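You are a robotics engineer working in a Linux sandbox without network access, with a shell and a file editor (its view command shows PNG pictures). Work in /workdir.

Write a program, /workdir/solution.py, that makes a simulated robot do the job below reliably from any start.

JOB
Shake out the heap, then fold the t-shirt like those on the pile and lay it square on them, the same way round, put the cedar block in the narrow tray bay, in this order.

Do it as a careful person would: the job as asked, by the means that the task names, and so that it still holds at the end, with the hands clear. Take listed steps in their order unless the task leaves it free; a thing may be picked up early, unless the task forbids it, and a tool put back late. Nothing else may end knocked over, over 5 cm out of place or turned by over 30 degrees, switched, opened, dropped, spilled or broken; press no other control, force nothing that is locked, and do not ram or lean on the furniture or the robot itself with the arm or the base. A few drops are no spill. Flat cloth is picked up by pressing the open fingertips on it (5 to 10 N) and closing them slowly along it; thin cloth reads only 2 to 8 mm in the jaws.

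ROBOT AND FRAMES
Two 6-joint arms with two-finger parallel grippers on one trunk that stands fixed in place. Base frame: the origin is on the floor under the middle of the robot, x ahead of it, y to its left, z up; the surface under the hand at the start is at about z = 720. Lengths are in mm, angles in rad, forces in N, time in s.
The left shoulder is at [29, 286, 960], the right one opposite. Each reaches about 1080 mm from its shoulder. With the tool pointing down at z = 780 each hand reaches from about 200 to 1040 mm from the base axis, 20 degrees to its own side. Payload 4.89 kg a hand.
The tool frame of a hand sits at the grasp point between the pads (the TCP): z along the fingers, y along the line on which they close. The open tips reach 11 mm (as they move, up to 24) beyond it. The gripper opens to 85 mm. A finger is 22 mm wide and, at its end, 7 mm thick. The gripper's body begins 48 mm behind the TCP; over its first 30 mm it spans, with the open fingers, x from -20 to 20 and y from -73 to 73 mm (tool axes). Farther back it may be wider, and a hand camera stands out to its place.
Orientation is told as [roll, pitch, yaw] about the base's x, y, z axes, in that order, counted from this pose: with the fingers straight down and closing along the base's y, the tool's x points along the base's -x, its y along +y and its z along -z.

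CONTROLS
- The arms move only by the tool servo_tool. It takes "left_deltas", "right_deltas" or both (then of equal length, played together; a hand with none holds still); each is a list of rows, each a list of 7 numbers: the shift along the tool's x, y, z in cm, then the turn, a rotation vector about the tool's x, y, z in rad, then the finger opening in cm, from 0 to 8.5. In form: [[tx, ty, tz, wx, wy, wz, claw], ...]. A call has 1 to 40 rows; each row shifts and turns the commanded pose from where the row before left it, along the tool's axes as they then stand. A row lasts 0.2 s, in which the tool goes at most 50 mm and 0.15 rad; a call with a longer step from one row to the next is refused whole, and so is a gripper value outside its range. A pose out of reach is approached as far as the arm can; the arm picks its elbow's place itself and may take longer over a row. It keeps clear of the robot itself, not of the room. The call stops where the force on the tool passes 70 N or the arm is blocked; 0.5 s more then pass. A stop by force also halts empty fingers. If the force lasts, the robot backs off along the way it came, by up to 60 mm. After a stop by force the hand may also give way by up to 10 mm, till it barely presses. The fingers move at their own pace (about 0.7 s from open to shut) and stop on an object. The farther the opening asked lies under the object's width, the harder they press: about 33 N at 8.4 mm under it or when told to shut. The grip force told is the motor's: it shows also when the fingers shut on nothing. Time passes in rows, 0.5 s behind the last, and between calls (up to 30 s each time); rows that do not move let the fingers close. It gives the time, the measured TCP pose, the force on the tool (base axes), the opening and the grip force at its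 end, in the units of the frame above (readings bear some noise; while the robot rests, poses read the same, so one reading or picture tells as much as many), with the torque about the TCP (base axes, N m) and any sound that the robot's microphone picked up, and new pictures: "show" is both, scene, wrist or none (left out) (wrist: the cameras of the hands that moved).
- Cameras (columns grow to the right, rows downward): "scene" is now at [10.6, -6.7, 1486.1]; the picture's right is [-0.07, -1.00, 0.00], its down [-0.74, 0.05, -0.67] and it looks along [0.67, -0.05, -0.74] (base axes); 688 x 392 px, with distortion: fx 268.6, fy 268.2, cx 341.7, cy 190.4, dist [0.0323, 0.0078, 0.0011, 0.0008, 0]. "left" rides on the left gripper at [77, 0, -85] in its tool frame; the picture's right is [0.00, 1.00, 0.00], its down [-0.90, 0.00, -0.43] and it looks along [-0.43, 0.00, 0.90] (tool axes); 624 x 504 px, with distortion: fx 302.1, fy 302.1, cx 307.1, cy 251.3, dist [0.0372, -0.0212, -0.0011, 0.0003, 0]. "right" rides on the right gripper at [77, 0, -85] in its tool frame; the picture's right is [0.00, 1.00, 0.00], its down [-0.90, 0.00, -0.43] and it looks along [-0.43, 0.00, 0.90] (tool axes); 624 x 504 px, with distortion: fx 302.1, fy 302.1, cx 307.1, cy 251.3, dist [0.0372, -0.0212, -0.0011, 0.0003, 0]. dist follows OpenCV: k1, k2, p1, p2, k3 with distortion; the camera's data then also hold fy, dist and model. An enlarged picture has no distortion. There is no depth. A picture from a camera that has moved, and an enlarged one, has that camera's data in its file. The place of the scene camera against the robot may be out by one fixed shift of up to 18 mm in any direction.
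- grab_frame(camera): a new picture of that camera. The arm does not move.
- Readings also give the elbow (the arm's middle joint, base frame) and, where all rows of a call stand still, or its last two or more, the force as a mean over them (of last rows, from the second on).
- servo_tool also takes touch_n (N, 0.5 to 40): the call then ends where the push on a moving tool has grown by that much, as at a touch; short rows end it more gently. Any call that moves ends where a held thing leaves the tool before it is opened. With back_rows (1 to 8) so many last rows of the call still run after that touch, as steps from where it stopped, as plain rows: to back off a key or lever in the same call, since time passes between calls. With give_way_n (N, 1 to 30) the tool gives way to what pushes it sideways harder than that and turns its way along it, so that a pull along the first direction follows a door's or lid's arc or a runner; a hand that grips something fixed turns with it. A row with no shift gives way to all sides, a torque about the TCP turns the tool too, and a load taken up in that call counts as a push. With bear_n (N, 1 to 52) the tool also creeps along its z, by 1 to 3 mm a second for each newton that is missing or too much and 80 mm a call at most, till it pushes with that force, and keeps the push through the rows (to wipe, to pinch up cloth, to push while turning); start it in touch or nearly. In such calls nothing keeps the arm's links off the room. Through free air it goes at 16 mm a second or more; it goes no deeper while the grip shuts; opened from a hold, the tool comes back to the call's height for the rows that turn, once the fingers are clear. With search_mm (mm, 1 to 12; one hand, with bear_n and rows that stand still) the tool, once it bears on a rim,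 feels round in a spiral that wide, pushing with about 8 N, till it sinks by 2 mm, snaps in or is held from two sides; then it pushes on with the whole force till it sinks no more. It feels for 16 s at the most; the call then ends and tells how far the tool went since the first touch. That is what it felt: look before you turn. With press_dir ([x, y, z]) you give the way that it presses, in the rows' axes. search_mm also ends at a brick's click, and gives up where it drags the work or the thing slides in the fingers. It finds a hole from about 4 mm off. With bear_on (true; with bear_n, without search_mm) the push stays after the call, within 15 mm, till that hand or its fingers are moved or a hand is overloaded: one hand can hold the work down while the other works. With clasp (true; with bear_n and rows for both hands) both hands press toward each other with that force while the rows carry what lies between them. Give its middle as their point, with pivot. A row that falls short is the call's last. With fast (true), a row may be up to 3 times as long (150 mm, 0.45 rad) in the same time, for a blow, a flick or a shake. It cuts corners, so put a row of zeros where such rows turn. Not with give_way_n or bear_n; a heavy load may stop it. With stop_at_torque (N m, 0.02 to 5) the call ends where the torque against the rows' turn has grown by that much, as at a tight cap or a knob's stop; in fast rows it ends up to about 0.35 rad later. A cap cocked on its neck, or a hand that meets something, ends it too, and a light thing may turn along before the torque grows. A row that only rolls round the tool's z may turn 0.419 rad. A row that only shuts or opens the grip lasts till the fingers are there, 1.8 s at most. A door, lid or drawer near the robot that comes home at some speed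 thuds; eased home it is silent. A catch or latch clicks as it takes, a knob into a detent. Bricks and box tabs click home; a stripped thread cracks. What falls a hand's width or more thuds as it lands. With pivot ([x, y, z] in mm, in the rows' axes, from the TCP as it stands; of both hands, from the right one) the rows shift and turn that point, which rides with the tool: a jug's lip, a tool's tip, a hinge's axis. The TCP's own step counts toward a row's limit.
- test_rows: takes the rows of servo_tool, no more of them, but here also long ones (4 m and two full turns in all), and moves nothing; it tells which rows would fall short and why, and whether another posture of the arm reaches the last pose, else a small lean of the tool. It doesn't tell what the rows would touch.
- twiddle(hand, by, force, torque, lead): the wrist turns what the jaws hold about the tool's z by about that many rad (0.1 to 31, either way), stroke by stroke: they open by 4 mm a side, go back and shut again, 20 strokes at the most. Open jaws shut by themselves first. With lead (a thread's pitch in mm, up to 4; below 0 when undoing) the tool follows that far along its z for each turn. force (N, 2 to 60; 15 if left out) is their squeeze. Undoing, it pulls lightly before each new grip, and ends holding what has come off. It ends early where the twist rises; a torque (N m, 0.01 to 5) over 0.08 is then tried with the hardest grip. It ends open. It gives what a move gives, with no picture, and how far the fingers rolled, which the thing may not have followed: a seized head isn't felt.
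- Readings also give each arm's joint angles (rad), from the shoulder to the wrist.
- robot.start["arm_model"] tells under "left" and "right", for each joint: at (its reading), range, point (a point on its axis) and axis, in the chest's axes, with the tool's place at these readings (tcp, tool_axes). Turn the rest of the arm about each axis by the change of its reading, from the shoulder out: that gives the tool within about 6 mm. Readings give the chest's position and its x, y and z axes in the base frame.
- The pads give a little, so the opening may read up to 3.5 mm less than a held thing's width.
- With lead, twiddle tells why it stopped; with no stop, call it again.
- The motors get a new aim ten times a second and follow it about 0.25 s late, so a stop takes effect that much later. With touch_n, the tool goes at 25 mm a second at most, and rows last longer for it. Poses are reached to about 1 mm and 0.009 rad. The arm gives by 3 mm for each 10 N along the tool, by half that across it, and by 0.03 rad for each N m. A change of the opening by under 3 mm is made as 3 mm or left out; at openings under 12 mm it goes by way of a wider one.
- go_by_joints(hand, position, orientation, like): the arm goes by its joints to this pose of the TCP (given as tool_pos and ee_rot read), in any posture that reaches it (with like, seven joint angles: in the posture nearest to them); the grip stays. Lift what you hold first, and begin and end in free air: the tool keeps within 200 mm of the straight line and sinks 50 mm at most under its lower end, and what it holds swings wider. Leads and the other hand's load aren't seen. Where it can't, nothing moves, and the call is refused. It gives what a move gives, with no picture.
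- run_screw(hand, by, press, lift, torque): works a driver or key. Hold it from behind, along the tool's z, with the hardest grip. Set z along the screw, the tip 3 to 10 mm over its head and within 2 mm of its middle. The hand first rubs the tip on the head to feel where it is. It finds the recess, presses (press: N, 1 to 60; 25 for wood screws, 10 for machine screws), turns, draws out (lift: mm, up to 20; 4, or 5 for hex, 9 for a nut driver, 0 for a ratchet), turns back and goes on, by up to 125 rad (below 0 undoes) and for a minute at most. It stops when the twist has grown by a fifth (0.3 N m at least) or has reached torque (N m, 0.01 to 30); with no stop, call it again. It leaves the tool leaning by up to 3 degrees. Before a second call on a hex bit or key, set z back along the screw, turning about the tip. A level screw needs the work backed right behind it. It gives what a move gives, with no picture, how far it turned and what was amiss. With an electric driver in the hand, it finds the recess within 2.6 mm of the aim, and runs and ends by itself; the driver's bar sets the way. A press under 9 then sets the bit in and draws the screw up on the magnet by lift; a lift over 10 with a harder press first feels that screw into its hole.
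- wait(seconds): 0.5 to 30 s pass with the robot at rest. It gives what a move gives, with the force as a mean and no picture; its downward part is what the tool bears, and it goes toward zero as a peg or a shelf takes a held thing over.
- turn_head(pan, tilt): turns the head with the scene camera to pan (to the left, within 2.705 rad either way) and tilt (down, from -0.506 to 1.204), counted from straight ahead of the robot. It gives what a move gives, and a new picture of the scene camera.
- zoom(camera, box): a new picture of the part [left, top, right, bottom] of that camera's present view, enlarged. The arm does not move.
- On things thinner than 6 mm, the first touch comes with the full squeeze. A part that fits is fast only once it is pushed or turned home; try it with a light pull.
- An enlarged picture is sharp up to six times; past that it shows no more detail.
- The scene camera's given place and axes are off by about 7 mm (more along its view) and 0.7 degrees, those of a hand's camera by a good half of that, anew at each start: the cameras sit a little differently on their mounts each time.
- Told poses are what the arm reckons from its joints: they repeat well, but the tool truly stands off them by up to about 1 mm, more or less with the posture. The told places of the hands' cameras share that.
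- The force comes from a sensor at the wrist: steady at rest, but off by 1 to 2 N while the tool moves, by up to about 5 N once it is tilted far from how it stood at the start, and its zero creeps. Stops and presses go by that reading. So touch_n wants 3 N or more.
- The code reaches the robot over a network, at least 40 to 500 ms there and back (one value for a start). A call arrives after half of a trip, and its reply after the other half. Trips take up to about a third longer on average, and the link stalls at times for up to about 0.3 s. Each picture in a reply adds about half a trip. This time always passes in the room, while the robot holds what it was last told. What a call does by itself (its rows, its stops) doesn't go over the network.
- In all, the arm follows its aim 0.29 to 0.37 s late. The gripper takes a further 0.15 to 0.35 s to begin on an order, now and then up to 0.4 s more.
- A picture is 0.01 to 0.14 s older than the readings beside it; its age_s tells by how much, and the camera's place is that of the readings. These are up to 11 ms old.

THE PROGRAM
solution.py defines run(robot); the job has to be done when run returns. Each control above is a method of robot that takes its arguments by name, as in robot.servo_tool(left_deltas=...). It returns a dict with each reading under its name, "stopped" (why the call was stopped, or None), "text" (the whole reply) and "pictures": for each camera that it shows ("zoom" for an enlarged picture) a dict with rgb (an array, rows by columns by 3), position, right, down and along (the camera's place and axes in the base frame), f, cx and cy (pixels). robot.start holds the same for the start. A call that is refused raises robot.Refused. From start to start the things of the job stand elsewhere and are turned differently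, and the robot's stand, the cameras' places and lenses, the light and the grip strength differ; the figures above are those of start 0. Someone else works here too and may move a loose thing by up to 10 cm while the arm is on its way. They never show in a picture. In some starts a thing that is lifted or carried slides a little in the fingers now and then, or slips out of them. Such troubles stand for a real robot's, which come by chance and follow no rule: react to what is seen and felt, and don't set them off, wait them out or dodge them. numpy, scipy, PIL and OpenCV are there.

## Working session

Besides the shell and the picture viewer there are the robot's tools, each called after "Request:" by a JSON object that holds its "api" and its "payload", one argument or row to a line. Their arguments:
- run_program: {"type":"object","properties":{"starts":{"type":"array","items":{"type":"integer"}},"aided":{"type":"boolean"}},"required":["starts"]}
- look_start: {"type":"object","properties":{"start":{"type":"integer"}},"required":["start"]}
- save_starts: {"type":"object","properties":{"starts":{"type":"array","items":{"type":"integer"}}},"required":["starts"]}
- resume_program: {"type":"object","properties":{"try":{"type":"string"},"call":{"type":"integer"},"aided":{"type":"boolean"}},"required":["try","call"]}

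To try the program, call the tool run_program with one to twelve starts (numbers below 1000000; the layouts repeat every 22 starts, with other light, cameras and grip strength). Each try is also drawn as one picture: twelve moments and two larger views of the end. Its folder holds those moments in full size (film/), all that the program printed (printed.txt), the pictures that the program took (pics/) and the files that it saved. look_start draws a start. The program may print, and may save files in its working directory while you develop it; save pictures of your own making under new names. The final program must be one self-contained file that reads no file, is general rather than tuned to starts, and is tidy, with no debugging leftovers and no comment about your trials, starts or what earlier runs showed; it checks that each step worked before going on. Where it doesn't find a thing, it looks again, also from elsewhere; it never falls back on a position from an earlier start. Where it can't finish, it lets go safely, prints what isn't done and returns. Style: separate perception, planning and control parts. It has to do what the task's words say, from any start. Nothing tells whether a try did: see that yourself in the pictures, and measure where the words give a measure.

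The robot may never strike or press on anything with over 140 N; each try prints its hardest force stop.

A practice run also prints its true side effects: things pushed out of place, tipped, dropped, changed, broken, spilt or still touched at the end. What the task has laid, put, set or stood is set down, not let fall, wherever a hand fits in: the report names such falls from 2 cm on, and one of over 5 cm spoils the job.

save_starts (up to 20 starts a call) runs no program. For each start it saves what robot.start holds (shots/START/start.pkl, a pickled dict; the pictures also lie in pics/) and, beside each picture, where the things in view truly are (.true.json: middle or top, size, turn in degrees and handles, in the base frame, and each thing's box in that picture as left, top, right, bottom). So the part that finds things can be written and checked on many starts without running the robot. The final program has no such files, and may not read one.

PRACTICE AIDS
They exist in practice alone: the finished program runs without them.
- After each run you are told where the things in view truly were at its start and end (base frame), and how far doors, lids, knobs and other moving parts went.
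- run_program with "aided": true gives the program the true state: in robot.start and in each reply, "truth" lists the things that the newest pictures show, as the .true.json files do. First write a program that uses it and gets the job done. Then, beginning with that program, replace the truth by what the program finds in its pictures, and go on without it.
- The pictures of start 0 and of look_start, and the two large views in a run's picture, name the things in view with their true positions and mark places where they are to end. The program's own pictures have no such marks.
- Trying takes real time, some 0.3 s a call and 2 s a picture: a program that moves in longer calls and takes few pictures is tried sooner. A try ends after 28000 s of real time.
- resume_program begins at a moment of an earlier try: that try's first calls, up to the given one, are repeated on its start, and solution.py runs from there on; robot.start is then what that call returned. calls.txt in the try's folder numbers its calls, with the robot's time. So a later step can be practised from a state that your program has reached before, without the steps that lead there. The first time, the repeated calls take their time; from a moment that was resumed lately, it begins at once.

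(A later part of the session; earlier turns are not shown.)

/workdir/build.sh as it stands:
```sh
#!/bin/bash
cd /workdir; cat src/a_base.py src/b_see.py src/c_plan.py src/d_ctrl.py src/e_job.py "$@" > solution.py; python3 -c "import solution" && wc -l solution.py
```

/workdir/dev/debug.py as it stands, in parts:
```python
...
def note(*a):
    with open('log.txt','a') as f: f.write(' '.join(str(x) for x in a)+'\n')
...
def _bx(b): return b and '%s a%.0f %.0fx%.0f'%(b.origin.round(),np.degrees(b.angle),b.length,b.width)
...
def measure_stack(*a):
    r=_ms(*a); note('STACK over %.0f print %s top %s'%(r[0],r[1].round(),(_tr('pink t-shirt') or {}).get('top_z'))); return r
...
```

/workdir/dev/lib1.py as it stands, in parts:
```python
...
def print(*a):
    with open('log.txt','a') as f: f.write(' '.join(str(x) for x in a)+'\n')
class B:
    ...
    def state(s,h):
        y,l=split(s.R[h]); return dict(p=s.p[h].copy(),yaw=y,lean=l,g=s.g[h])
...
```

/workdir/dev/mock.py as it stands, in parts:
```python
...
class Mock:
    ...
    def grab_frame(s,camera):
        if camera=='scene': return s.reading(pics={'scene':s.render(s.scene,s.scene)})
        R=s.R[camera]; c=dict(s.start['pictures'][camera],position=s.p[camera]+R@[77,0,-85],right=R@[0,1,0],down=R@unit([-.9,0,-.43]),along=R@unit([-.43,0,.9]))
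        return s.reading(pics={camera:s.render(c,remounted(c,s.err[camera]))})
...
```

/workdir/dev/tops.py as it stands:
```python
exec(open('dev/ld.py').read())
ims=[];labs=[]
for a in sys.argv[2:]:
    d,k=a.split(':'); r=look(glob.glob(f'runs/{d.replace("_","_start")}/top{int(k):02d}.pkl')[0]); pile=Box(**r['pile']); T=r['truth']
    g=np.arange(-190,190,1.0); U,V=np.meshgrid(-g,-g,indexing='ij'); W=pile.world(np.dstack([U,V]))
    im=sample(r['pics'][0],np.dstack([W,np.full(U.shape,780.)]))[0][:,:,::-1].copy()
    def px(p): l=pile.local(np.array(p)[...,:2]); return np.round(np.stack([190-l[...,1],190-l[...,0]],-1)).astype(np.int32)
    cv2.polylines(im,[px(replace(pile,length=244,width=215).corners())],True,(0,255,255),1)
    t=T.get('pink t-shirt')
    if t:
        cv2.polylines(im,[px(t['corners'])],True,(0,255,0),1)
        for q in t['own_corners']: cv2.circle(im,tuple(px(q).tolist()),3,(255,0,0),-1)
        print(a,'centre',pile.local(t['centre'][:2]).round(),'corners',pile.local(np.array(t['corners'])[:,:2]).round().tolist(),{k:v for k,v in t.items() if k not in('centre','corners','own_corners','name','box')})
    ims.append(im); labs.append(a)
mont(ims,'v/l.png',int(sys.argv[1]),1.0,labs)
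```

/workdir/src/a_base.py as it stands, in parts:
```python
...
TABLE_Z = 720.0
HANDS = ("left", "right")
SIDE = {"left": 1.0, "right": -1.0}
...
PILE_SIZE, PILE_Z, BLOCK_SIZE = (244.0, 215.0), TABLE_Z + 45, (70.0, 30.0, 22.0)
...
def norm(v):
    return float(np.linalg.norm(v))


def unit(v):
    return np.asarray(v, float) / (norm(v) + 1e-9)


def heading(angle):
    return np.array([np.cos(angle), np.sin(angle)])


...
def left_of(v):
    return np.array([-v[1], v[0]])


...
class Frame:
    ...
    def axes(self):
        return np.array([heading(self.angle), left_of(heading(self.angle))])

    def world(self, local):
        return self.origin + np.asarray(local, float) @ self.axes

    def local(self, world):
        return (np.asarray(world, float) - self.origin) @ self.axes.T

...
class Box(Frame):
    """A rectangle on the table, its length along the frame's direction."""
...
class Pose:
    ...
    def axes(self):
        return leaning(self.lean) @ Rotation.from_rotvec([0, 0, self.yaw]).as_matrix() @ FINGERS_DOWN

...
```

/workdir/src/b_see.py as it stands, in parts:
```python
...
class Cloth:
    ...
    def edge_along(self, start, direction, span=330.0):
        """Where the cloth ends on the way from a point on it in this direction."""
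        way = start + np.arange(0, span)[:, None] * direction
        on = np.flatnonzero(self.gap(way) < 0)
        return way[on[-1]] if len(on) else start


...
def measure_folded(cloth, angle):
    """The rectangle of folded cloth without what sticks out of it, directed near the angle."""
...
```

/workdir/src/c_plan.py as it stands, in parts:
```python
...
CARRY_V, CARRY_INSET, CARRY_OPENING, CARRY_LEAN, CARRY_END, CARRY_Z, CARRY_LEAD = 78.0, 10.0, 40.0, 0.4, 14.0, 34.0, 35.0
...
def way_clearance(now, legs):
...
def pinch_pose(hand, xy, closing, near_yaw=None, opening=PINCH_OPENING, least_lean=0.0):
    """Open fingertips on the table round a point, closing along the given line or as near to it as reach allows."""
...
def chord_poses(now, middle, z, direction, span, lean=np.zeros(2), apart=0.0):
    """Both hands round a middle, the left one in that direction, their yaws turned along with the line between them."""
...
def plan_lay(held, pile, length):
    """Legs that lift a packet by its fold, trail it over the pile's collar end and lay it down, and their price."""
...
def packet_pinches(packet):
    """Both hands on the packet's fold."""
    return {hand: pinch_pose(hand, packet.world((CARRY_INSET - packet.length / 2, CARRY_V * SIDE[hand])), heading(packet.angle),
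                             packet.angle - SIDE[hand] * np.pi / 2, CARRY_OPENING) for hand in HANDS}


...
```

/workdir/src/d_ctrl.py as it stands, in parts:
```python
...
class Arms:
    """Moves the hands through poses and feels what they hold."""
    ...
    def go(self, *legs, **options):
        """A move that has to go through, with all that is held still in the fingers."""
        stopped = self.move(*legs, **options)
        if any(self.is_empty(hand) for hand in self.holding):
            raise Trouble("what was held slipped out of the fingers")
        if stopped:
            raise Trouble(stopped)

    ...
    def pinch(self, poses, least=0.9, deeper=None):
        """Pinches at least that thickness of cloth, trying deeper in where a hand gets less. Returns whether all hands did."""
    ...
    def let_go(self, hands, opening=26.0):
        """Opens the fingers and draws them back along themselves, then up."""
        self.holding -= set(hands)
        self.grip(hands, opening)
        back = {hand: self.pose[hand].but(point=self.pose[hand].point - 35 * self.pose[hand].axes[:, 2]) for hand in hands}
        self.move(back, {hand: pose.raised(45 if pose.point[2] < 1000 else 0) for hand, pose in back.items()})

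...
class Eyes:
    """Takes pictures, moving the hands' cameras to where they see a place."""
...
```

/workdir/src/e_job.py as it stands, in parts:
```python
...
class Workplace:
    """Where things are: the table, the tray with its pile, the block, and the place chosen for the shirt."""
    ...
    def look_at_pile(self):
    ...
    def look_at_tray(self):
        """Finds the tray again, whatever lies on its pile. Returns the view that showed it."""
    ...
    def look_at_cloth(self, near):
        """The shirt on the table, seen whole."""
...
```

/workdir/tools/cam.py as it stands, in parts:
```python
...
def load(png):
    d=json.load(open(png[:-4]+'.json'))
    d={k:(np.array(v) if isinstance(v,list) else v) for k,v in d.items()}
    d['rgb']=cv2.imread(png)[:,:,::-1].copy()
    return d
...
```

View /workdir/v/l.png

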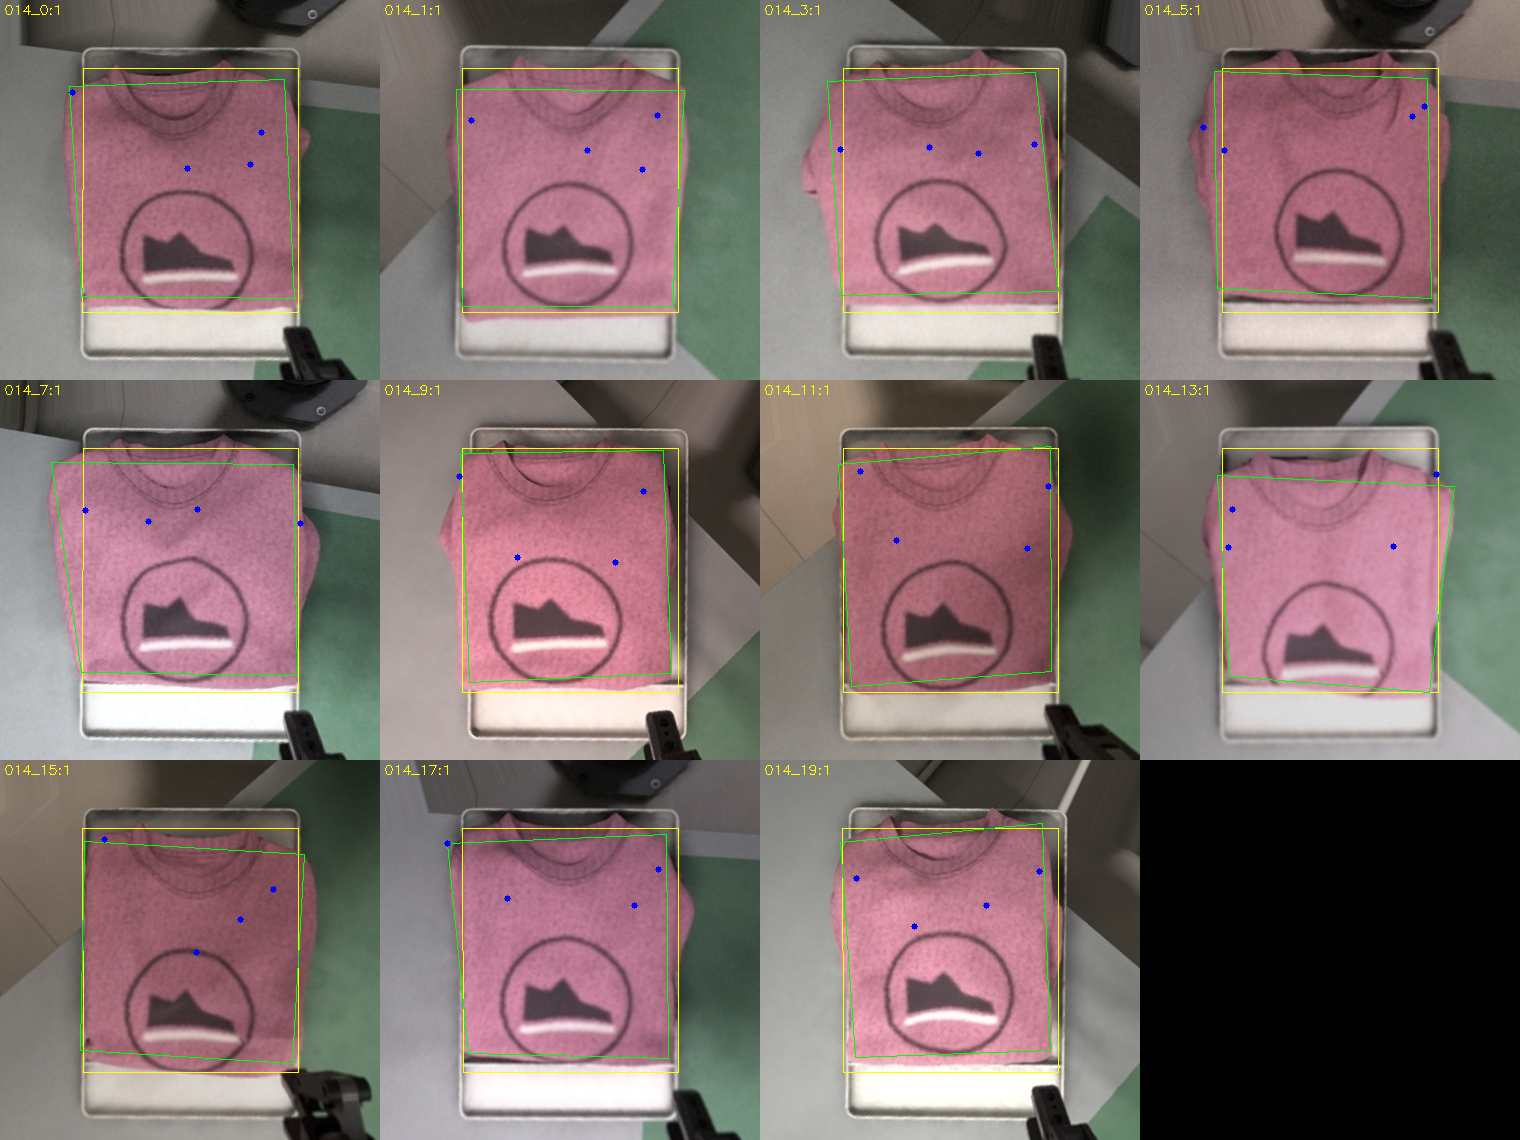

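```bash
cd /workdir; ls runs | tr '\n' ' '; echo; for s in 0 1 3 5 7 9 11 13 15 17 19; do echo "== $s"; grep -A1 -E "^> (fold_side|fold_across|lay c)" runs/014_start$s/log.txt | grep -E "pinch" | sed -E "s/, \[[^]]*\], [0-9.]+\)//g" | tr '\n' ' '; echo; done; cat runs/014_start7/log.txt | cut -c1-260 | tail -42; cat dev/x_up.py
```

```text
003_start0 004_start0 004_start2 004_start4 004_start5 005_start0 005_start10 005_start14 005_start16 005_start22 005_start5 005_start8 005_start9 006_start16 007_start16 008_start16 009_start0 009_start22 010_start0 010_start1 010_start12 010_start15 010_start16 010_start19 010_start3 010_start4 010_start5 010_start7 010_start8 010_start9 011_start15 011_start3 012_start0 012_start21 012_start4 013_start0 013_start1 013_start13 013_start16 013_start18 013_start2 013_start20 013_start3 013_start4 013_start5 013_start6 013_start8 014_start0 014_start1 014_start11 014_start13 014_start15 014_start17 014_start19 014_start20 014_start3 014_start5 014_start7 014_start9 
== 0
  pinch {'r': (2.8, 'l': (4.4}   pinch {'l': (4.8, 'r': (4.8}   pinch {'l': (4.4, 'r': (4.4}   pinch {'l': (6.8, 'r': (5.2} 
== 1
  pinch {'r': (2.8, 'l': (4.9}   pinch {'l': (3.1, 'r': (3.5}   pinch {'l': (4.5, 'r': (3.1}   pinch {'l': (6.6, 'r': (7.3} 
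== 3
  pinch {'r': (2.4, 'l': (7.2}   pinch {'l': (2.4, 'r': (2.4}   pinch {'l': (3.1, 'r': (3.1}   pinch {'l': (5.5, 'r': (4.0} 
== 5
  pinch {'r': (2.4, 'l': (7.2}   pinch {'l': (2.9, 'r': (3.5}   pinch {'l': (4.0, 'r': (3.5}   pinch {'l': (4.8, 'r': (3.2} 
== 7
  pinch {'r': (2.4, 'l': (6.4}   pinch {'l': (3.6, 'r': (3.6}   pinch {'l': (3.6, 'r': (4.0}   pinch {'l': (5.6, 'r': (3.2} 
== 9
  pinch {'r': (3.0, 'l': (7.2}   pinch {'l': (2.7, 'r': (4.6}   pinch {'l': (3.4, 'r': (3.4}   pinch {'l': (6.5, 'r': (6.1} 
== 11
  pinch {'r': (2.8, 'l': (6.0}   pinch {'l': (2.8, 'r': (4.4}   pinch {'l': (3.6, 'r': (3.6}   pinch {'l': (8.4, 'r': (6.8} 
== 13
  pinch {'r': (2.4, 'l': (5.7}   pinch {'l': (2.7, 'r': (4.9}   pinch {'l': (2.7, 'r': (6.5}   pinch {'l': (7.3, 'r': (4.1} 
== 15
  pinch {'r': (3.2, 'l': (3.5}   pinch {'l': (3.2, 'r': (4.1}   pinch {'l': (4.3, 'r': (4.3}   pinch {'l': (6.7, 'r': (7.2} 
== 17
  pinch {'r': (2.7, 'l': (4.1}   pinch {'l': (2.7, 'r': (6.8}   pinch {'l': (4.1, 'r': (4.8}   pinch {'l': (5.4, 'r': (4.4} 
== 19
  pinch {'r': (2.5, 'l': (4.3}   pinch {'l': (2.8, 'r': (3.7}   pinch {'l': (3.7, 'r': (4.0}   pinch {'l': (6.8, 'r': (5.9} 
  print toward False
> change_hands c92 t225 r1673
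  look8 c98 area 88  open 0.49 top 47
  pinch {'l': (4.8, [496.0, -12.0], 0.0), 'r': (4.0, [817.0, -20.0], 0.0)}
  span 340
> lay_toward_robot c107 t262 r1946
  look9 c113 area 160  open 0.87 top 30
  flat 0.166 [949.  47.] 181 print False
  flaw 22
  flaw 22
> fold_side c113 t278 r2026
  pinch {'r': (2.4, [521.0, 207.0], 0.0), 'l': (6.4, [862.0, 235.0], 0.0)}
  look10 c122 area 134  open 0.74 top 35
> fold_side c122 t302 r2176
  pinch {'l': (3.6, [513.0, -108.0], 0.0), 'r': (3.6, [817.0, -165.0], 0.0)}
  look11 c131 area 100  open 0.56 top 35
   strip [711.  51.] a3 472x215 fill0.99 out8
> fold_across c131 t321 r2263
  pinch {'l': (3.6, [481.0, 118.0], 0.0), 'r': (4.0, [498.0, -38.0], 0.0)}
  look12 c141 area 50  open 0.28 top 47
   packet [778.  49.] a3 240x215 fill0.97 out7
> stack c141 t341 r2377
  tray [ 683. -497.] a-3 350x245 pile [ 706. -497.] a0 235x205 [706.0, -494.0, 755.0]
  trip ['[ 683. -497.] a-3 350x245', '[ 593. -241.] a-171 350x245'] 1.57
> slide_tray c143 t346 r2387
  tray [ 594. -243.] a-171 350x245 pile [ 569. -250.] a-170 233x208 [568.0, -251.0, 755.0]
> lay c152 t374 r2422
  pinch {'l': (5.6, [665.0, 122.0], 0.0), 'r': (3.2, [672.0, -34.0], 0.0)}
  top1 tray [ 594. -243.] a-171 350x245 pile [ 569. -249.] a-170 233x208 shirt {'centre': [571.0, -256.0, 776.0], 'corners': [[654.0, -126.0, 787.0], [446.0, -166.0, 773.0], [486.0, -405.0, 771.0], [688.0, -339.0, 774.0]], 'top_z': 800.0, 'own_corners': [[528.
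STACK over 35 print [13.  4.] top 800.0
PAT [797, 793]
  top2 tray [ 594. -243.] a-171 350x245 pile [ 569. -249.] a-170 233x208 shirt {'centre': [571.0, -256.0, 776.0], 'corners': [[658.0, -125.0, 782.0], [447.0, -165.0, 774.0], [487.0, -405.0, 772.0], [689.0, -340.0, 773.0]], 'top_z': 799.0, 'own_corners': [[529.
STACK over 35 print [13.  3.] top 799.0
> return_tray c166 t410 r2604
> slide_tray c166 t410 r2604
  top3 tray [ 683. -497.] a-3 350x245 pile [ 709. -496.] a-3 233x208 shirt {'centre': [706.0, -489.0, 775.0], 'corners': [[824.0, -364.0, 768.0], [610.0, -380.0, 772.0], [590.0, -598.0, 782.0], [817.0, -597.0, 764.0]], 'top_z': 799.0, 'own_corners': [[771.0, -
  block [539. 309.] a113 68x27 {'centre': [538.0, 309.0, 731.0], 'size': [70.0, 30.0, 22.0], 'yaw': -67.0, 'tilt': 0, 'foot_top_z': [720.0, 742.0]}
> take c177 t440 r2690
> carry_to_bay c182 t448 r2698
> set_down c183 t455 r2705
  block [ 547. -489.] a87 68x31 {'centre': [543.0, -488.0, 735.0], 'size': [70.0, 30.0, 22.0], 'yaw': -93.0, 'tilt': 0, 'foot_top_z': [724.0, 746.0]}
end c189 t465 r2715
def _experiment(robot):
    arms=Arms(robot); eyes=Eyes(robot,arms)
    arms.go({h:Pose(np.array([420.,330*SIDE[h],900.]),opening=85.) for h in HANDS})
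    for pan in (0.6,0.0,-0.6): eyes.turn_head(pan,0.05)
    for pan in (0.5,-0.5):
        for lean in (1.5,):
            arms.go({h:Pose(np.array([520.,250*SIDE[h],1000.]),0.0,heading(pan*0.6)*1.45,opening=85.) for h in HANDS})
            for h in HANDS: robot.grab_frame(camera=h)
```

```bash
cd /workdir; python3 dev/brief.py 014; python3 dev/tops.py 4 014_0:1 014_1:1 014_3:1 014_5:1 014_7:1 014_13:1 | cut -c1-420
```

```text
0: [1:a28] f4.5 HEAP TAIL [2:a37] TAIL [3:a83] AWAY s569 [4:a114] f.21 c.05 AWAY s526 [5:a126] f.79 c.06 HEM s329 ptF CHG [6:a100] s328 [7:a170] f.08 flaw8 flaw8 SIDE [8:a138] SIDE [9:a98] strip 469x211 fill0.99 out13 CROSS [10:a50] packet 238x217 fill0.97 out4 TRAY LAY <STACK over 20 print [0. 2.] top 801.0> <PAT [798, 797]> <STACK over 20 print [-0.  2.] top 800.0> TRAY BLK <end c165 t412 r2582>
1: [1:a29] f3.9 HEAP TAIL [2:a53] TAIL [3:a80] AWAY s550 [4:a101] f.69 c.14 AWAY s516 [5:a125] f.85 c.06 HEM s341 ptF CHG [6:a72] s340 [7:a154] f.21 flaw29 AWAY s474 [8:a124] f.89 c.08 HEM s341 ptT [9:a168] f.09 flaw14 flaw14 SIDE [10:a134] SIDE [11:a98] TUCK [12:a97] strip 470x210 fill0.98 out7 CROSS [13:a50] packet 237x216 fill0.97 out8 TRAY LAY <STACK over 17 print [7. 0.] top 802.0> <STACK over 17 print [ 7. -0.] top 802.0> TRAY BLK <end c202 t484 r2768>
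3: [1:a28] f4.4 HEAP TAIL [2:a47] TAIL [3:a70] AWAY s544 [4:a117] f.13 c.10 AWAY s538 [5:a125] f.81 c.08 HEM s334 ptF CHG [6:a88] s337 [7:a166] f.12 flaw8 flaw8 SLIDE [8:a167] f.13 flaw17 SIDE [9:a142] SIDE [10:a103] strip 471x223 fill0.98 out11 CROSS [11:a53] packet 244x220 fill0.98 out12 TRAY LAY <STACK over 41 print [12. 10.] top 808.0> <PAT [798, 796]> <STACK over 41 print [11. 11.] top 807.0> TRAY BLK BLK <end c190 t423 r2563>
5: [1:a28] f4.0 HEAP TAIL [2:a44] TAIL [3:a44] AWAY s488 [4:a103] f.56P c.10 HEM s154 [5:a71] f.60 TIP TAIL [6:a53] AWAY s536 [7:a96] f.99 c.11 TIP TAIL [8:a66] AWAY s540 [9:a107] f.51 c.10 HEM s328 ptF CHG [10:a87] s318 [11:a149] f.30 flaw35 HEM s314 ptT [12:a159] f.22 flaw14 flaw14 SIDE [13:a136] SIDE [14:a102] strip 474x219 fill0.98 out8 CROSS [15:a51] packet 241x217 fill0.98 out5 TRAY LAY <STACK over 35 print [ 19. -10.] top 804.0> <PAT [798, 794]> <STACK over 35 print [ 20. -10.] top 804.0> TRAY BLK <end c232 t537 r3245>
7: [1:a28] f4.2 HEAP TAIL [2:a47] TAIL [3:a71] AWAY s559 [4:a94] f.10 c.13 TIP TAIL [5:a74] AWAY s569 [6:a111] f.31 c.05 AWAY s511 [7:a123] f.86 c.10 HEM s325 ptF CHG [8:a88] s340 [9:a160] f.16 flaw22 flaw22 SIDE [10:a134] SIDE [11:a100] strip 472x215 fill0.99 out8 CROSS [12:a50] packet 240x215 fill0.97 out7 TRAY LAY <STACK over 35 print [13.  4.] top 800.0> <PAT [797, 793]> <STACK over 35 print [13.  3.] top 799.0> TRAY BLK <end c189 t465 r2715>
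9: [1:a28] f4.0 HEAP TAIL [2:a58] TAIL [3:a76] AWAY s524 [4:a127] f.81 c.03 AWAY s537 [5:a131] f.71 c.04 HEM s342 ptT [6:a170] f.11 flaw14 flaw14 SIDE [7:a137] SIDE [8:a101] strip 481x211 fill0.99 out9 CROSS [9:a50] packet 242x212 fill0.98 out7 TRAY LAY <STACK over 25 print [13. 12.] top 803.0> <PAT [797, 798]> <STACK over 25 print [13.  9.] top 803.0> TRAY BLK BLK <end c163 t326 r2055>
11: [1:a29] f3.5 HEAP TAIL [2:a48] TAIL [3:a85] AWAY s569 [4:a126] f.88P c.07 AWAY s534 [5:a130] f.72 c.08 HEM s331 ptT [6:a165] f.14 flaw12 flaw12 SIDE [7:a133] SIDE [8:a95] strip 475x201 fill1.00 out11 CROSS [9:a49] packet 242x205 fill0.98 out9 TRAY LAY <STACK over 14 print [ 6. -4.] top 800.0> <PAT [798, 798]> <STACK over 15 print [ 5. -3.] top 800.0> TRAY BLK <end c150 t367 r2245>
13: [1:a29] f3.7 HEAP TAIL [2:a47] TAIL [3:a68] AWAY s569 [4:a119] f.10P c.06 AWAY s551 [5:a126] f.79 c.07 HEM s336 ptT [6:a162] f.15 flaw21 flaw21 SIDE [7:a128] SIDE [8:a92] strip 454x201 fill1.01 out17 CROSS [9:a46] packet 223x208 fill0.98 out14 TRAY LAY <STACK over 22 print [-12.   3.] top 795.0> <PAT [799, 797]> <STACK over 22 print [-13.   4.] top 794.0> TRAY BLK <end c151 t353 r2378>
15: [1:a29] f3.9 HEAP TAIL [2:a49] TAIL [3:a86] AWAY s551 [4:a107] f.50 c.09 AWAY <spreading goes on after: what was held slipped out of the fingers> PUT [5:a60] f.72 TIP TAIL [6:a70] AWAY s553 [7:a107] f.46 c.09 AWAY s547 [8:a128] f.73 c.07 HEM s333 ptF CHG [9:a98] s318 [10:a161] f.14 flaw7 flaw7 SIDE [11:a134] SIDE [12:a97] strip 467x209 fill0.99 out11 CROSS [13:a50] packet 237x217 fill0.97 out10 TRAY LAY <STACK over 19 print [ 3. -3.] top 810.0> <PAT [798, 798]> <STACK over 19 print [ 2. -1.] top 809.0> TRAY BLK <end c209 t491 r2919>
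17: [1:a29] f3.9 HEAP TAIL [2:a52] TAIL [3:a84] AWAY s569 [4:a90] f.24 c.19 TIP TAIL [5:a46] AWAY s384 [6:a65] f.09 c.39 TIP TAIL [7:a88] AWAY s548 [8:a97] f.88 c.10 TIP TAIL [9:a76] AWAY s524 [10:a130] f.70 c.07 AWAY s536 [11:a133] f.62 c.06 HEM s323 ptT [12:a165] f.14 flaw11 flaw11 SIDE [13:a133] SIDE [14:a95] strip 474x201 fill1.00 out7 CROSS [15:a47] packet 237x203 fill0.98 out5 TRAY LAY <STACK over 16 print [11.  2.] top 799.0> <PAT [798, 798]> <STACK over 41 print [11.  2.] top 799.0> TRAY BLK <end c217 t530 r3254>
19: [1:a28] f4.5 HEAP TAIL [2:a54] TAIL [3:a76] AWAY s527 [4:a127] f.77 c.05 AWAY s540 [5:a131] f.68 c.06 HEM s335 ptT [6:a167] f.10 flaw7 flaw7 SIDE [7:a134] SIDE [8:a98] strip 476x207 fill1.00 out8 CROSS [9:a50] packet 242x209 fill0.98 out7 TRAY LAY <STACK over 21 print [20.  1.] top 805.0> <PAT [797, 798]> <STACK over 21 print [19.  1.] top 805.0> TRAY BLK BLK <the block is tried again after: stopped in row 15 (right hand): the held thing left the tool; the commanded po> BLK <end c181 t410 r2349>
20: [1:a29] f3.6 HEAP TAIL [2:a53] TAIL [3:a83] AWAY s560 [4:a93] f.13 c.14 TIP TAIL [5:a50] AWAY s409 [6:a67] f.84 c.29 TIP TAIL [7:a78] AWAY s570 [8:a91] f.21 c.18 TIP TAIL [9:a55] AWAY s522 [10:a76] f.23 c.45 TIP TAIL [11:a83] AWAY s569 [12:a119] f.12 c.09 AWAY s555 [13:a131] f.69 c.06 HEM s353 ptF CHG [14:a94] <spreading goes on after: the hem's corners were lost from sight> PUT <this attempt at the shirt ends: the shirt could not be spread flat> PUT <not done: the shirt does not lie neatly folded on the pile> <end c172 t380 r2929>
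014_0:1 centre [-8.  4.] corners [[-108.0, -104.0], [111.0, -94.0], [104.0, 121.0], [-106.0, 108.0]] {'top_z': 801.0, 'lies_open': 0.3, 'neck': [473.0, -273.0, 767.0]}
014_1:1 centre [-10.  -1.] corners [[100.0, -114.0], [101.0, 114.0], [-116.0, 108.0], [-116.0, -102.0]] {'top_z': 802.0, 'lies_open': 0.32, 'neck': [567.0, -127.0, 765.0]}
014_3:1 centre [-4. 11.] corners [[-101.0, -108.0], [118.0, -85.0], [109.0, 123.0], [-105.0, 109.0]] {'top_z': 808.0, 'lies_open': 0.32, 'neck': [591.0, -286.0, 761.0]}
014_5:1 centre [ 4. 10.] corners [[-108.0, -101.0], [112.0, -97.0], [119.0, 116.0], [-98.0, 113.0]] {'top_z': 804.0, 'lies_open': 0.33, 'neck': [409.0, -229.0, 750.0]}
014_7:1 centre [-1.  7.] corners [[-105.0, -107.0], [106.0, -103.0], [108.0, 139.0], [-102.0, 109.0]] {'top_z': 800.0, 'lies_open': 0.34, 'neck': [449.0, -290.0, 758.0]}
014_13:1 centre [-7.  3.] corners [[84.0, -124.0], [95.0, 113.0], [-106.0, 101.0], [-122.0, -99.0]] {'top_z': 795.0, 'lies_open': 0.3, 'neck': [576.0, -200.0, 774.0]}
```

```bash
cd /workdir; python3 dev/seq.py 4 170 380 014_7:12 014_3:11 014_5:15 014_0:10 014_11:9 014_13:9 014_15:13 014_19:9; sed -n 128,160p runs/014_start7/calls.txt | cut -c1-150; ls runs/014_start7/pics | wc -l
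```

```text
128 316.9 s servo_tool
129 320.9 s servo_tool
130 321.1 s grab_frame
131 321.6 s grab_frame
132 324.9 s servo_tool
133 326.9 s servo_tool
134 328.7 s servo_tool
135 330.3 s servo_tool
136 334.9 s servo_tool
137 336.8 s servo_tool
138 338.1 s servo_tool
139 340.9 s servo_tool
140 341.2 s grab_frame
141 341.6 s grab_frame
142 345.5 s servo_tool
143 345.8 s grab_frame
144 355.2 s servo_tool
145 356.5 s servo_tool
146 358.2 s servo_tool
147 360.0 s servo_tool
148 367.6 s servo_tool
149 369.1 s servo_tool
150 370.5 s servo_tool
151 374.1 s servo_tool
152 374.3 s grab_frame
153 378.2 s servo_tool
154 380.2 s servo_tool
155 382.1 s servo_tool
156 391.3 s servo_tool
157 393.0 s servo_tool
158 394.4 s servo_tool
159 398.0 s servo_tool
160 398.3 s grab_frame
88
```

View /workdir/v/l.png

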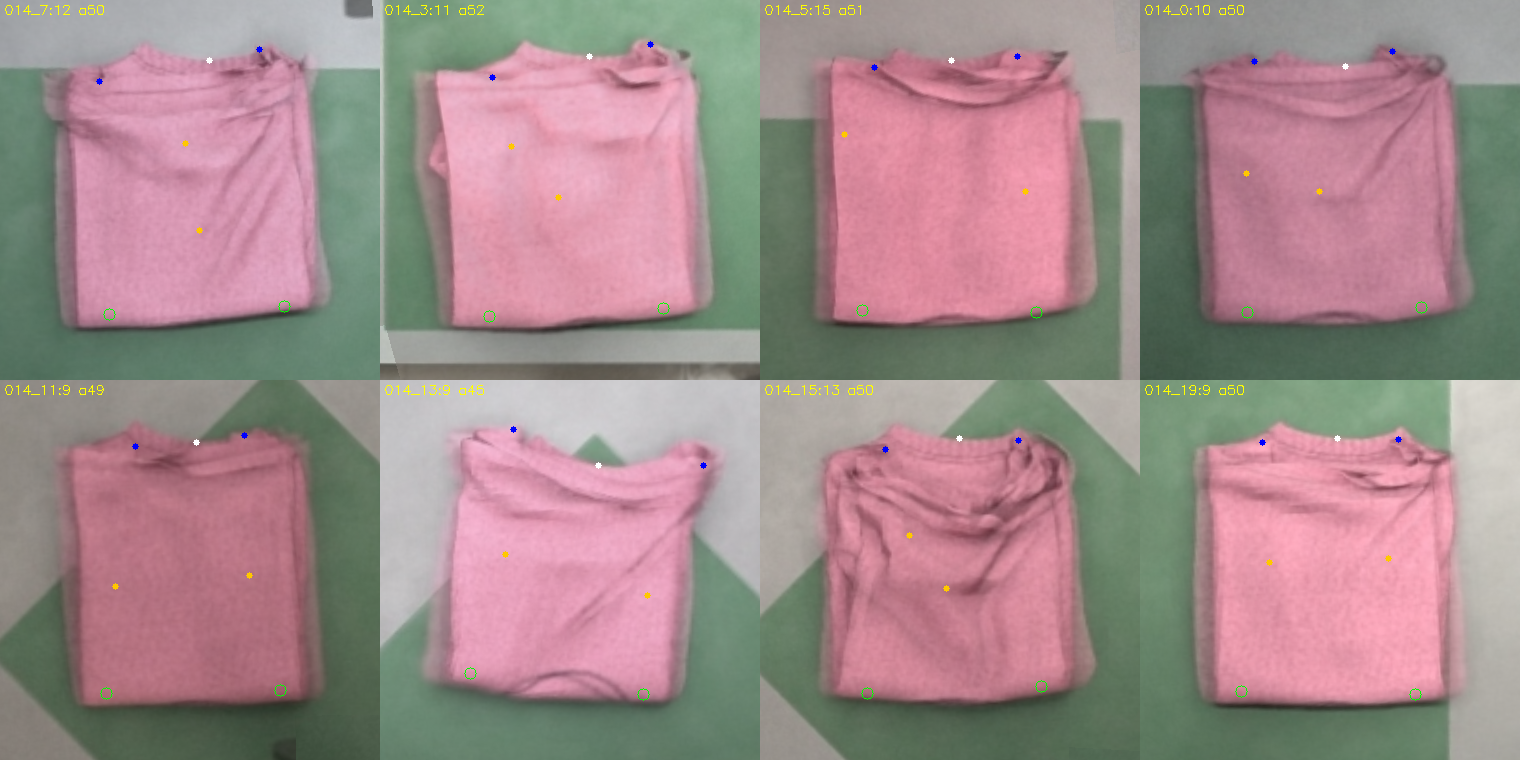

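```bash
cd /workdir; cat > dev/mkstate.py <<'EOF'
# usage: mkstate.py RUN_START ... -> dev/state.py with the workplace of these tries, for resumed runs
import sys,pickle,numpy as np
out={}
for a in sys.argv[1:]:
    d=pickle.load(open(f'runs/{a.replace("_","_start")}/place.pkl','rb'))
    def lit(v):
        if isinstance(v,dict): return {k:lit(x) for k,x in v.items()}
        if isinstance(v,np.ndarray): return v.round(4).tolist()
        if isinstance(v,(np.floating,float)): return float(v)
        return v
    out[a]=lit(d)
open('dev/state.py','w').write('\n_STATES='+repr(out)+'''
def _resumed(robot,key):
    d=_STATES[key]; arms=Arms(robot); eyes=Eyes(robot,arms); eyes.errors={h:np.array(e) for h,e in d['err'].items()}
    place=Workplace.__new__(Workplace); place.arms,place.eyes=arms,eyes
    for k,v in d.items():
        if isinstance(v,dict) and 'origin' in v: v=(Box if 'length' in v else Frame)(**dict(v,origin=np.array(v['origin'])))
        elif isinstance(v,list): v=np.array(v)
        if k!='err': setattr(place,k,v)
    arms.mat=place.mat
    _pk.dump(dict(err=eyes.errors,**{k:(v.__dict__ if isinstance(v,Frame) else v) for k,v in place.__dict__.items() if k not in('arms','eyes')}),open('place.pkl','wb'))
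    return arms,eyes,place
''')
EOF
python3 dev/mkstate.py 014_7 014_3 014_5 014_0; cut -c1-600 dev/state.py | head -3
for s in 3 5 7; do grep -E "packet|trip|> lay c|> fold_across|  tray" runs/014_start$s/log.txt | cut -c1-150;  grep "^$(grep '> lay c' runs/014_start$s/log.txt | sed -E 's/.* c([0-9]+) .*/\1/') " runs/014_start$s/calls.txt; done
```

```text
_STATES={'014_7': {'err': {'left': [2.741, 4.241, -9.4679, -0.0039, 0.004, 0.0003], 'right': [-1.5198, 2.1936, 7.5904, -0.0058, -0.0025, -0.005]}, 'mat': {'origin': [685.8261, 47.8712], 'angle': -0.0007391387047368169, 'length': 397.1173937693685, 'width': 367.580545287586}, 'heap': [854.3989, -194.4295], 'block': {'origin': [539.1812, 310.0192], 'angle': 1.9655874546879328, 'length': 67.53846740722656, 'width': 26.615386962890625}, 'table': {'origin': [850.6875, -139.7507], 'angle': -0.0007391387047368169, 'length': 790.0, 'width': 1165.0}, 'pile': {'origin': [705.5709, -497.1769], 'angle': 0
def _resumed(robot,key):
  tray [ 814. -306.] a24 350x245 pile [ 833. -295.] a25 234x209 [834.0, -292.0, 755.0]
   strip [809. 180.] a3 471x223 fill0.98 out11
> fold_across c118 t260 r1916
   packet [715. 166.] a3 244x220 fill0.98 out12
  tray [ 813. -306.] a24 350x245 pile [ 833. -294.] a25 234x209 [834.0, -292.0, 755.0]
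  trip ['[ 813. -306.] a24 350x245', '[ 693. -171.] a-145 350x245'] 1.57
  tray [ 696. -174.] a-144 350x245 pile [ 677. -190.] a-143 236x210 [676.0, -191.0, 755.0]
> lay c139 t313 r2105
139 313.0 s grab_frame
  tray [ 638. -378.] a-23 350x245 pile [ 660. -384.] a-21 233x209 [663.0, -384.0, 755.0]
   strip [684.  66.] a2 474x219 fill0.98 out8
> fold_across c171 t395 r2803
   packet [773.  65.] a-1 241x217 fill0.98 out5
  tray [ 638. -378.] a-23 350x245 pile [ 660. -384.] a-21 233x209 [663.0, -384.0, 755.0]
  trip ['[ 638. -378.] a-23 350x245', '[ 594. -243.] a-159 350x245', '[ 564. -212.] a-175 350x245'] 1.57
  tray [ 564. -213.] a-175 350x245 pile [ 539. -217.] a-175 235x210 [540.0, -218.0, 755.0]
> lay c192 t446 r2939
192 446.5 s grab_frame
  tray [ 683. -497.] a-3 350x245 pile [ 706. -497.] a0 235x205 [706.0, -494.0, 755.0]
   strip [711.  51.] a3 472x215 fill0.99 out8
> fold_across c131 t321 r2263
   packet [778.  49.] a3 240x215 fill0.97 out7
  tray [ 683. -497.] a-3 350x245 pile [ 706. -497.] a0 235x205 [706.0, -494.0, 755.0]
  trip ['[ 683. -497.] a-3 350x245', '[ 593. -241.] a-171 350x245'] 1.57
  tray [ 594. -243.] a-171 350x245 pile [ 569. -250.] a-170 233x208 [568.0, -251.0, 755.0]
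> lay c152 t374 r2422
152 374.3 s grab_frame
```

```bash
cd /workdir; cat > dev/x_lay.py <<'EOF'

_WHICH={374:('014_7',(569,-250),(778,49),'C'),313:('014_3',(677,-190),(715,166),'A'),446:('014_5',(539,-217),(773,65),'A')}
def lay_fold(arms,place,packet,inset=20.,opening=56.):
    globals().update(CARRY_INSET=inset,CARRY_OPENING=opening,CARRY_END=inset+6)
    arms.pinch(packet_pinches(packet),3.0,7*heading(packet.angle))
    arms.go(*plan_lay(dict(arms.pose),place.pile,packet.length)[1],shift=30.0); arms.let_go(HANDS,36.0)
def lay_open(arms,place,packet,cloth,along_u=False):
    up=heading(packet.angle); pile=place.pile; L=packet.length; poses={}
    for h in HANDS:
        out=SIDE[h]*left_of(up)
        if along_u: poses[h]=pinch_pose(h,cloth.edge_along(packet.world((0,80*SIDE[h])),up)-18*up,up,packet.angle-SIDE[h]*np.pi/2,50.)
        else:
            u=packet.local(cloth.edge_along(packet.world((0,88*SIDE[h])),up))[0]-24
            poses[h]=pinch_pose(h,cloth.edge_along(packet.world((u-8,0)),out)+8*up-17*out,out,None,48.)
    arms.pinch(poses,3.0)
    held=dict(arms.pose); loc={h:packet.local(poses[h].xy+20*poses[h].axes[:2,2]) for h in HANDS}; note('loc',loc)
    span=norm(held['left'].xy-held['right'].xy)+3; start=(held['left'].xy+held['right'].xy)/2; chord=unit(held['left'].xy-held['right'].xy)
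    hang=L/2+np.mean([loc[h][0] for h in HANDS]); way=-heading(pile.angle); top=PILE_Z+hang+45
    def over(along,z,lean=0.): return chord_poses(held,pile.origin+along*way,z,left_of(way),span,lean*way)
    legs=[chord_poses(held,start-a*up,z,chord,span) for a,z in((50,TABLE_Z+150),(150,top))]
    legs+=[over(L/2+20,top),over(L/2-10,PILE_Z+hang+5),over(L/2-hang,PILE_Z+34,0.3)]
    note('gap',way_clearance(held,legs))
    arms.go(*legs[:3],shift=30.); arms.robot.grab_frame(camera='scene'); arms.go(*legs[3:],shift=30.); arms.let_go(HANDS,34.0)
def _experiment(robot):
    key,pile,near,variant=_WHICH[min(_WHICH,key=lambda t:abs(t-robot.start['time']))]
    arms,eyes,place=_resumed(robot,key); place.pile=Box(np.array(pile,float),0.); place.look_at_pile()
    cloth=place.look_at_cloth(np.array(near,float)); packet=measure_folded(cloth,0.); note('packet',_bx(packet),variant)
    if variant=='A': lay_fold(arms,place,packet)
    else: lay_open(arms,place,packet,cloth,variant=='B')
    measure_stack(place.look_at_tray(),place.pile)
EOF
./build.sh dev/debug.py dev/state.py dev/x_lay.py
```

```text
1916 solution.py
```

Request:
{"api": "resume_program", "payload": {
  "try": "014_start7",
  "call": 152,
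  "aided": true
}}

```text
start 7: the program ran to its end; ended at 406 s after 15 calls; force stops 0; side effects: ts tray was pushed out of place; picture: runs/015_start7/film.png
truly, at the start (base frame, mm): pink t-shirt middle [873.0, -202.0, 755.0], its own corners (two of the hem, then the upper outer ends) [[793.0, -195.0, 722.0], [869.0, -179.0, 721.0], [886.0, -301.0, 721.0], [815.0, -127.0, 723.0]], the middle of its top edge [964.0, -257.0, 722.0], 17% lying open; cedar block middle [538.0, 309.0, 731.0], turned -67.0 degrees; narrow tray bay top [537.0, -489.0, 724.0], turned -93.0 degrees; folded pink t-shirt middle [706.0, -494.0, 755.0], turned -92.0 degrees; white clothes tray middle [681.0, -496.0, 728.0], turned -93.0 degrees; folded black t-shirt middle [712.0, -501.0, 734.0], turned -94.0 degrees
truly, at the end (base frame, mm): pink t-shirt middle [522.0, -261.0, 775.0], its own corners (two of the hem, then the upper outer ends) [[388.0, -329.0, 737.0], [381.0, -210.0, 743.0], [508.0, -268.0, 770.0], [551.0, -256.0, 772.0]], the middle of its top edge [470.0, -274.0, 796.0], 29% lying open; cedar block middle [538.0, 309.0, 731.0], turned -67.0 degrees; narrow tray bay top [731.0, -221.0, 724.0], turned 99.0 degrees; folded pink t-shirt middle [565.0, -252.0, 755.0], turned 100.0 degrees; folded black t-shirt middle [555.0, -255.0, 734.0], turned 99.0 degrees; white clothes tray middle [590.0, -244.0, 728.0], turned 99.0 degrees
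```

```bash
cd /workdir; ls runs | tail -3
```

```text
014_start7
014_start9
015_start7
```

```bash
cd /workdir; cut -c1-330 runs/015_start7/log.txt; cat runs/015_start7/moves.txt | cut -c1-220; python3 dev/tops.py 1 015_7:1 | cut -c1-300
```

```text
  tray [ 594. -244.] a-171 350x245 pile [ 569. -249.] a-169 234x207 [568.0, -251.0, 755.0]
  look1 c5 area 50  open 0.28 top 47
packet [778.  49.] a3 242x215 C
  pinch {'l': (5.6, [861.0, 145.0], 0.0), 'r': (6.4, [872.0, -35.0], 0.0)}
loc {'left': array([87., 92.]), 'right': array([ 90., -88.])}
gap 68.16936484585463
  top1 tray [ 591. -244.] a-171 350x245 pile [ 566. -249.] a-169 234x207 shirt {'centre': [522.0, -261.0, 775.0], 'corners': [[611.0, -145.0, 792.0], [377.0, -167.0, 730.0], [397.0, -358.0, 743.0], [615.0, -367.0, 776.0]], 'top_z': 823.0, 'own_corners': [[388.0, -329.0, 737.0], [381.0, -210.0, 743.0], [508.0, -268.0, 770.0], [55
STACK over 90 print [-5.  9.] top 823.0
end c15 t406 r1737
1 t375.6 n1 R[559, -254, 1075] F[0.7, 0.4, -0.4] o85.2 g0 
3 t379.8 n12 L[753, 173, 1160] F[0.6, -0.2, -1.2] o85.2 g0 R[764, -78, 1160] F[0.3, 0.7, 0.0] o85.2 g0 
6 t384.2 n12 L[863, 145, 813] F[1.5, -1.0, -1.3] o48.4 g0 R[872, -33, 813] F[0.6, 0.0, -0.7] o48.4 g0 
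7 t386.1 n5 L[861, 144, 746] F[0.1, -0.7, 6.1] o48.8 g2 R[872, -34, 746] F[-0.4, 0.3, 5.7] o48.8 g1 
8 t388.6 n1 L[862, 142, 749] F[1.5, -4.5, 11.5] o5.6 g34 R[872, -32, 749] F[0.3, 5.1, 11.3] o6.4 g43 
9 t393.9 n21 L[689, -133, 1019] F[1.1, -3.9, -0.8] o5.6 g34 R[724, -314, 1018] F[0.5, 3.5, -0.7] o6.0 g42 
11 t397.4 n11 L[466, -175, 804] F[4.4, -4.5, 6.5] o5.6 g34 R[501, -356, 804] F[4.0, 5.8, 9.7] o6.0 g43 
12 t400.1 n1 L[467, -175, 806] F[1.6, -0.9, 0.9] o34.4 g0 R[502, -355, 806] F[0.8, -0.4, 0.9] o34.0 g0 
13 t402.5 n2 L[455, -177, 877] F[1.7, -0.3, -0.6] o34.4 g0 R[490, -357, 877] F[0.6, 0.2, -0.6] o34.0 g0 
14 t405.6 n6 R[558, -253, 1075] F[0.7, 0.0, -0.4] o85.2 g0 
015_7:1 centre [46.  3.] corners [[-63.0, -94.0], [171.0, -116.0], [187.0, 75.0], [-26.0, 125.0]] {'top_z': 823.0, 'lies_open': 0.29, 'neck': [470.0, -274.0, 796.0]}
```

View /workdir/runs/015_start7/film.png

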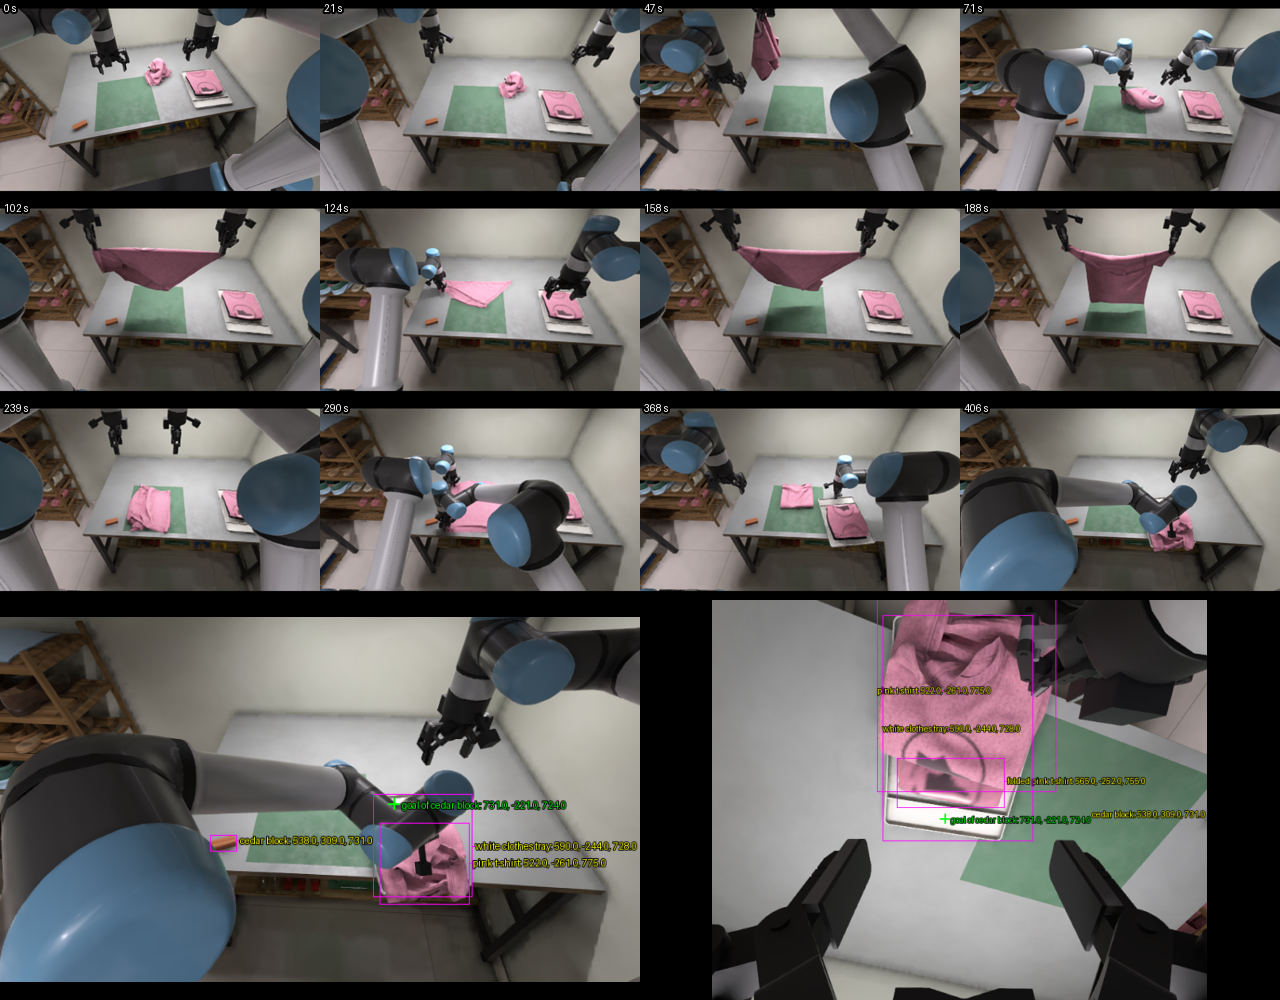

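View /workdir/v/l.png

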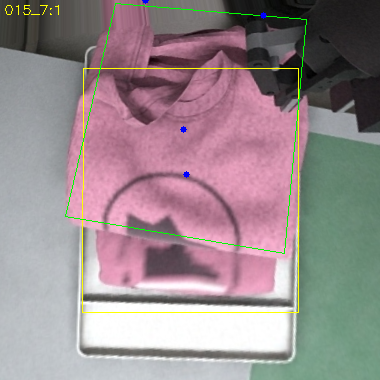

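```bash
cd /workdir; ls runs/015_start7/pics runs/015_start7/film; python3 - <<'EOF'
import cv2,glob
f=[x for x in sorted(glob.glob('runs/015_start7/pics/*scene*.png'))][-1]; print(f)
im=cv2.imread(f); cv2.imwrite('v/a.png',cv2.resize(im,None,fx=2,fy=2,interpolation=cv2.INTER_CUBIC))
EOF
```

```text
runs/015_start7/film:
00_0s.png
01_21s.png
02_47s.png
03_71s.png
04_102s.png
05_124s.png
06_158s.png
07_188s.png
08_239s.png
09_290s.png
10_368s.png
11_406s.png

runs/015_start7/pics:
188_right.json
188_right.png
190_right.json
190_right.png
192_left.json
192_left.png
193_right.json
193_right.png
199_scene.json
199_scene.png
204_right.json
204_right.png
runs/015_start7/pics/199_scene.png
```

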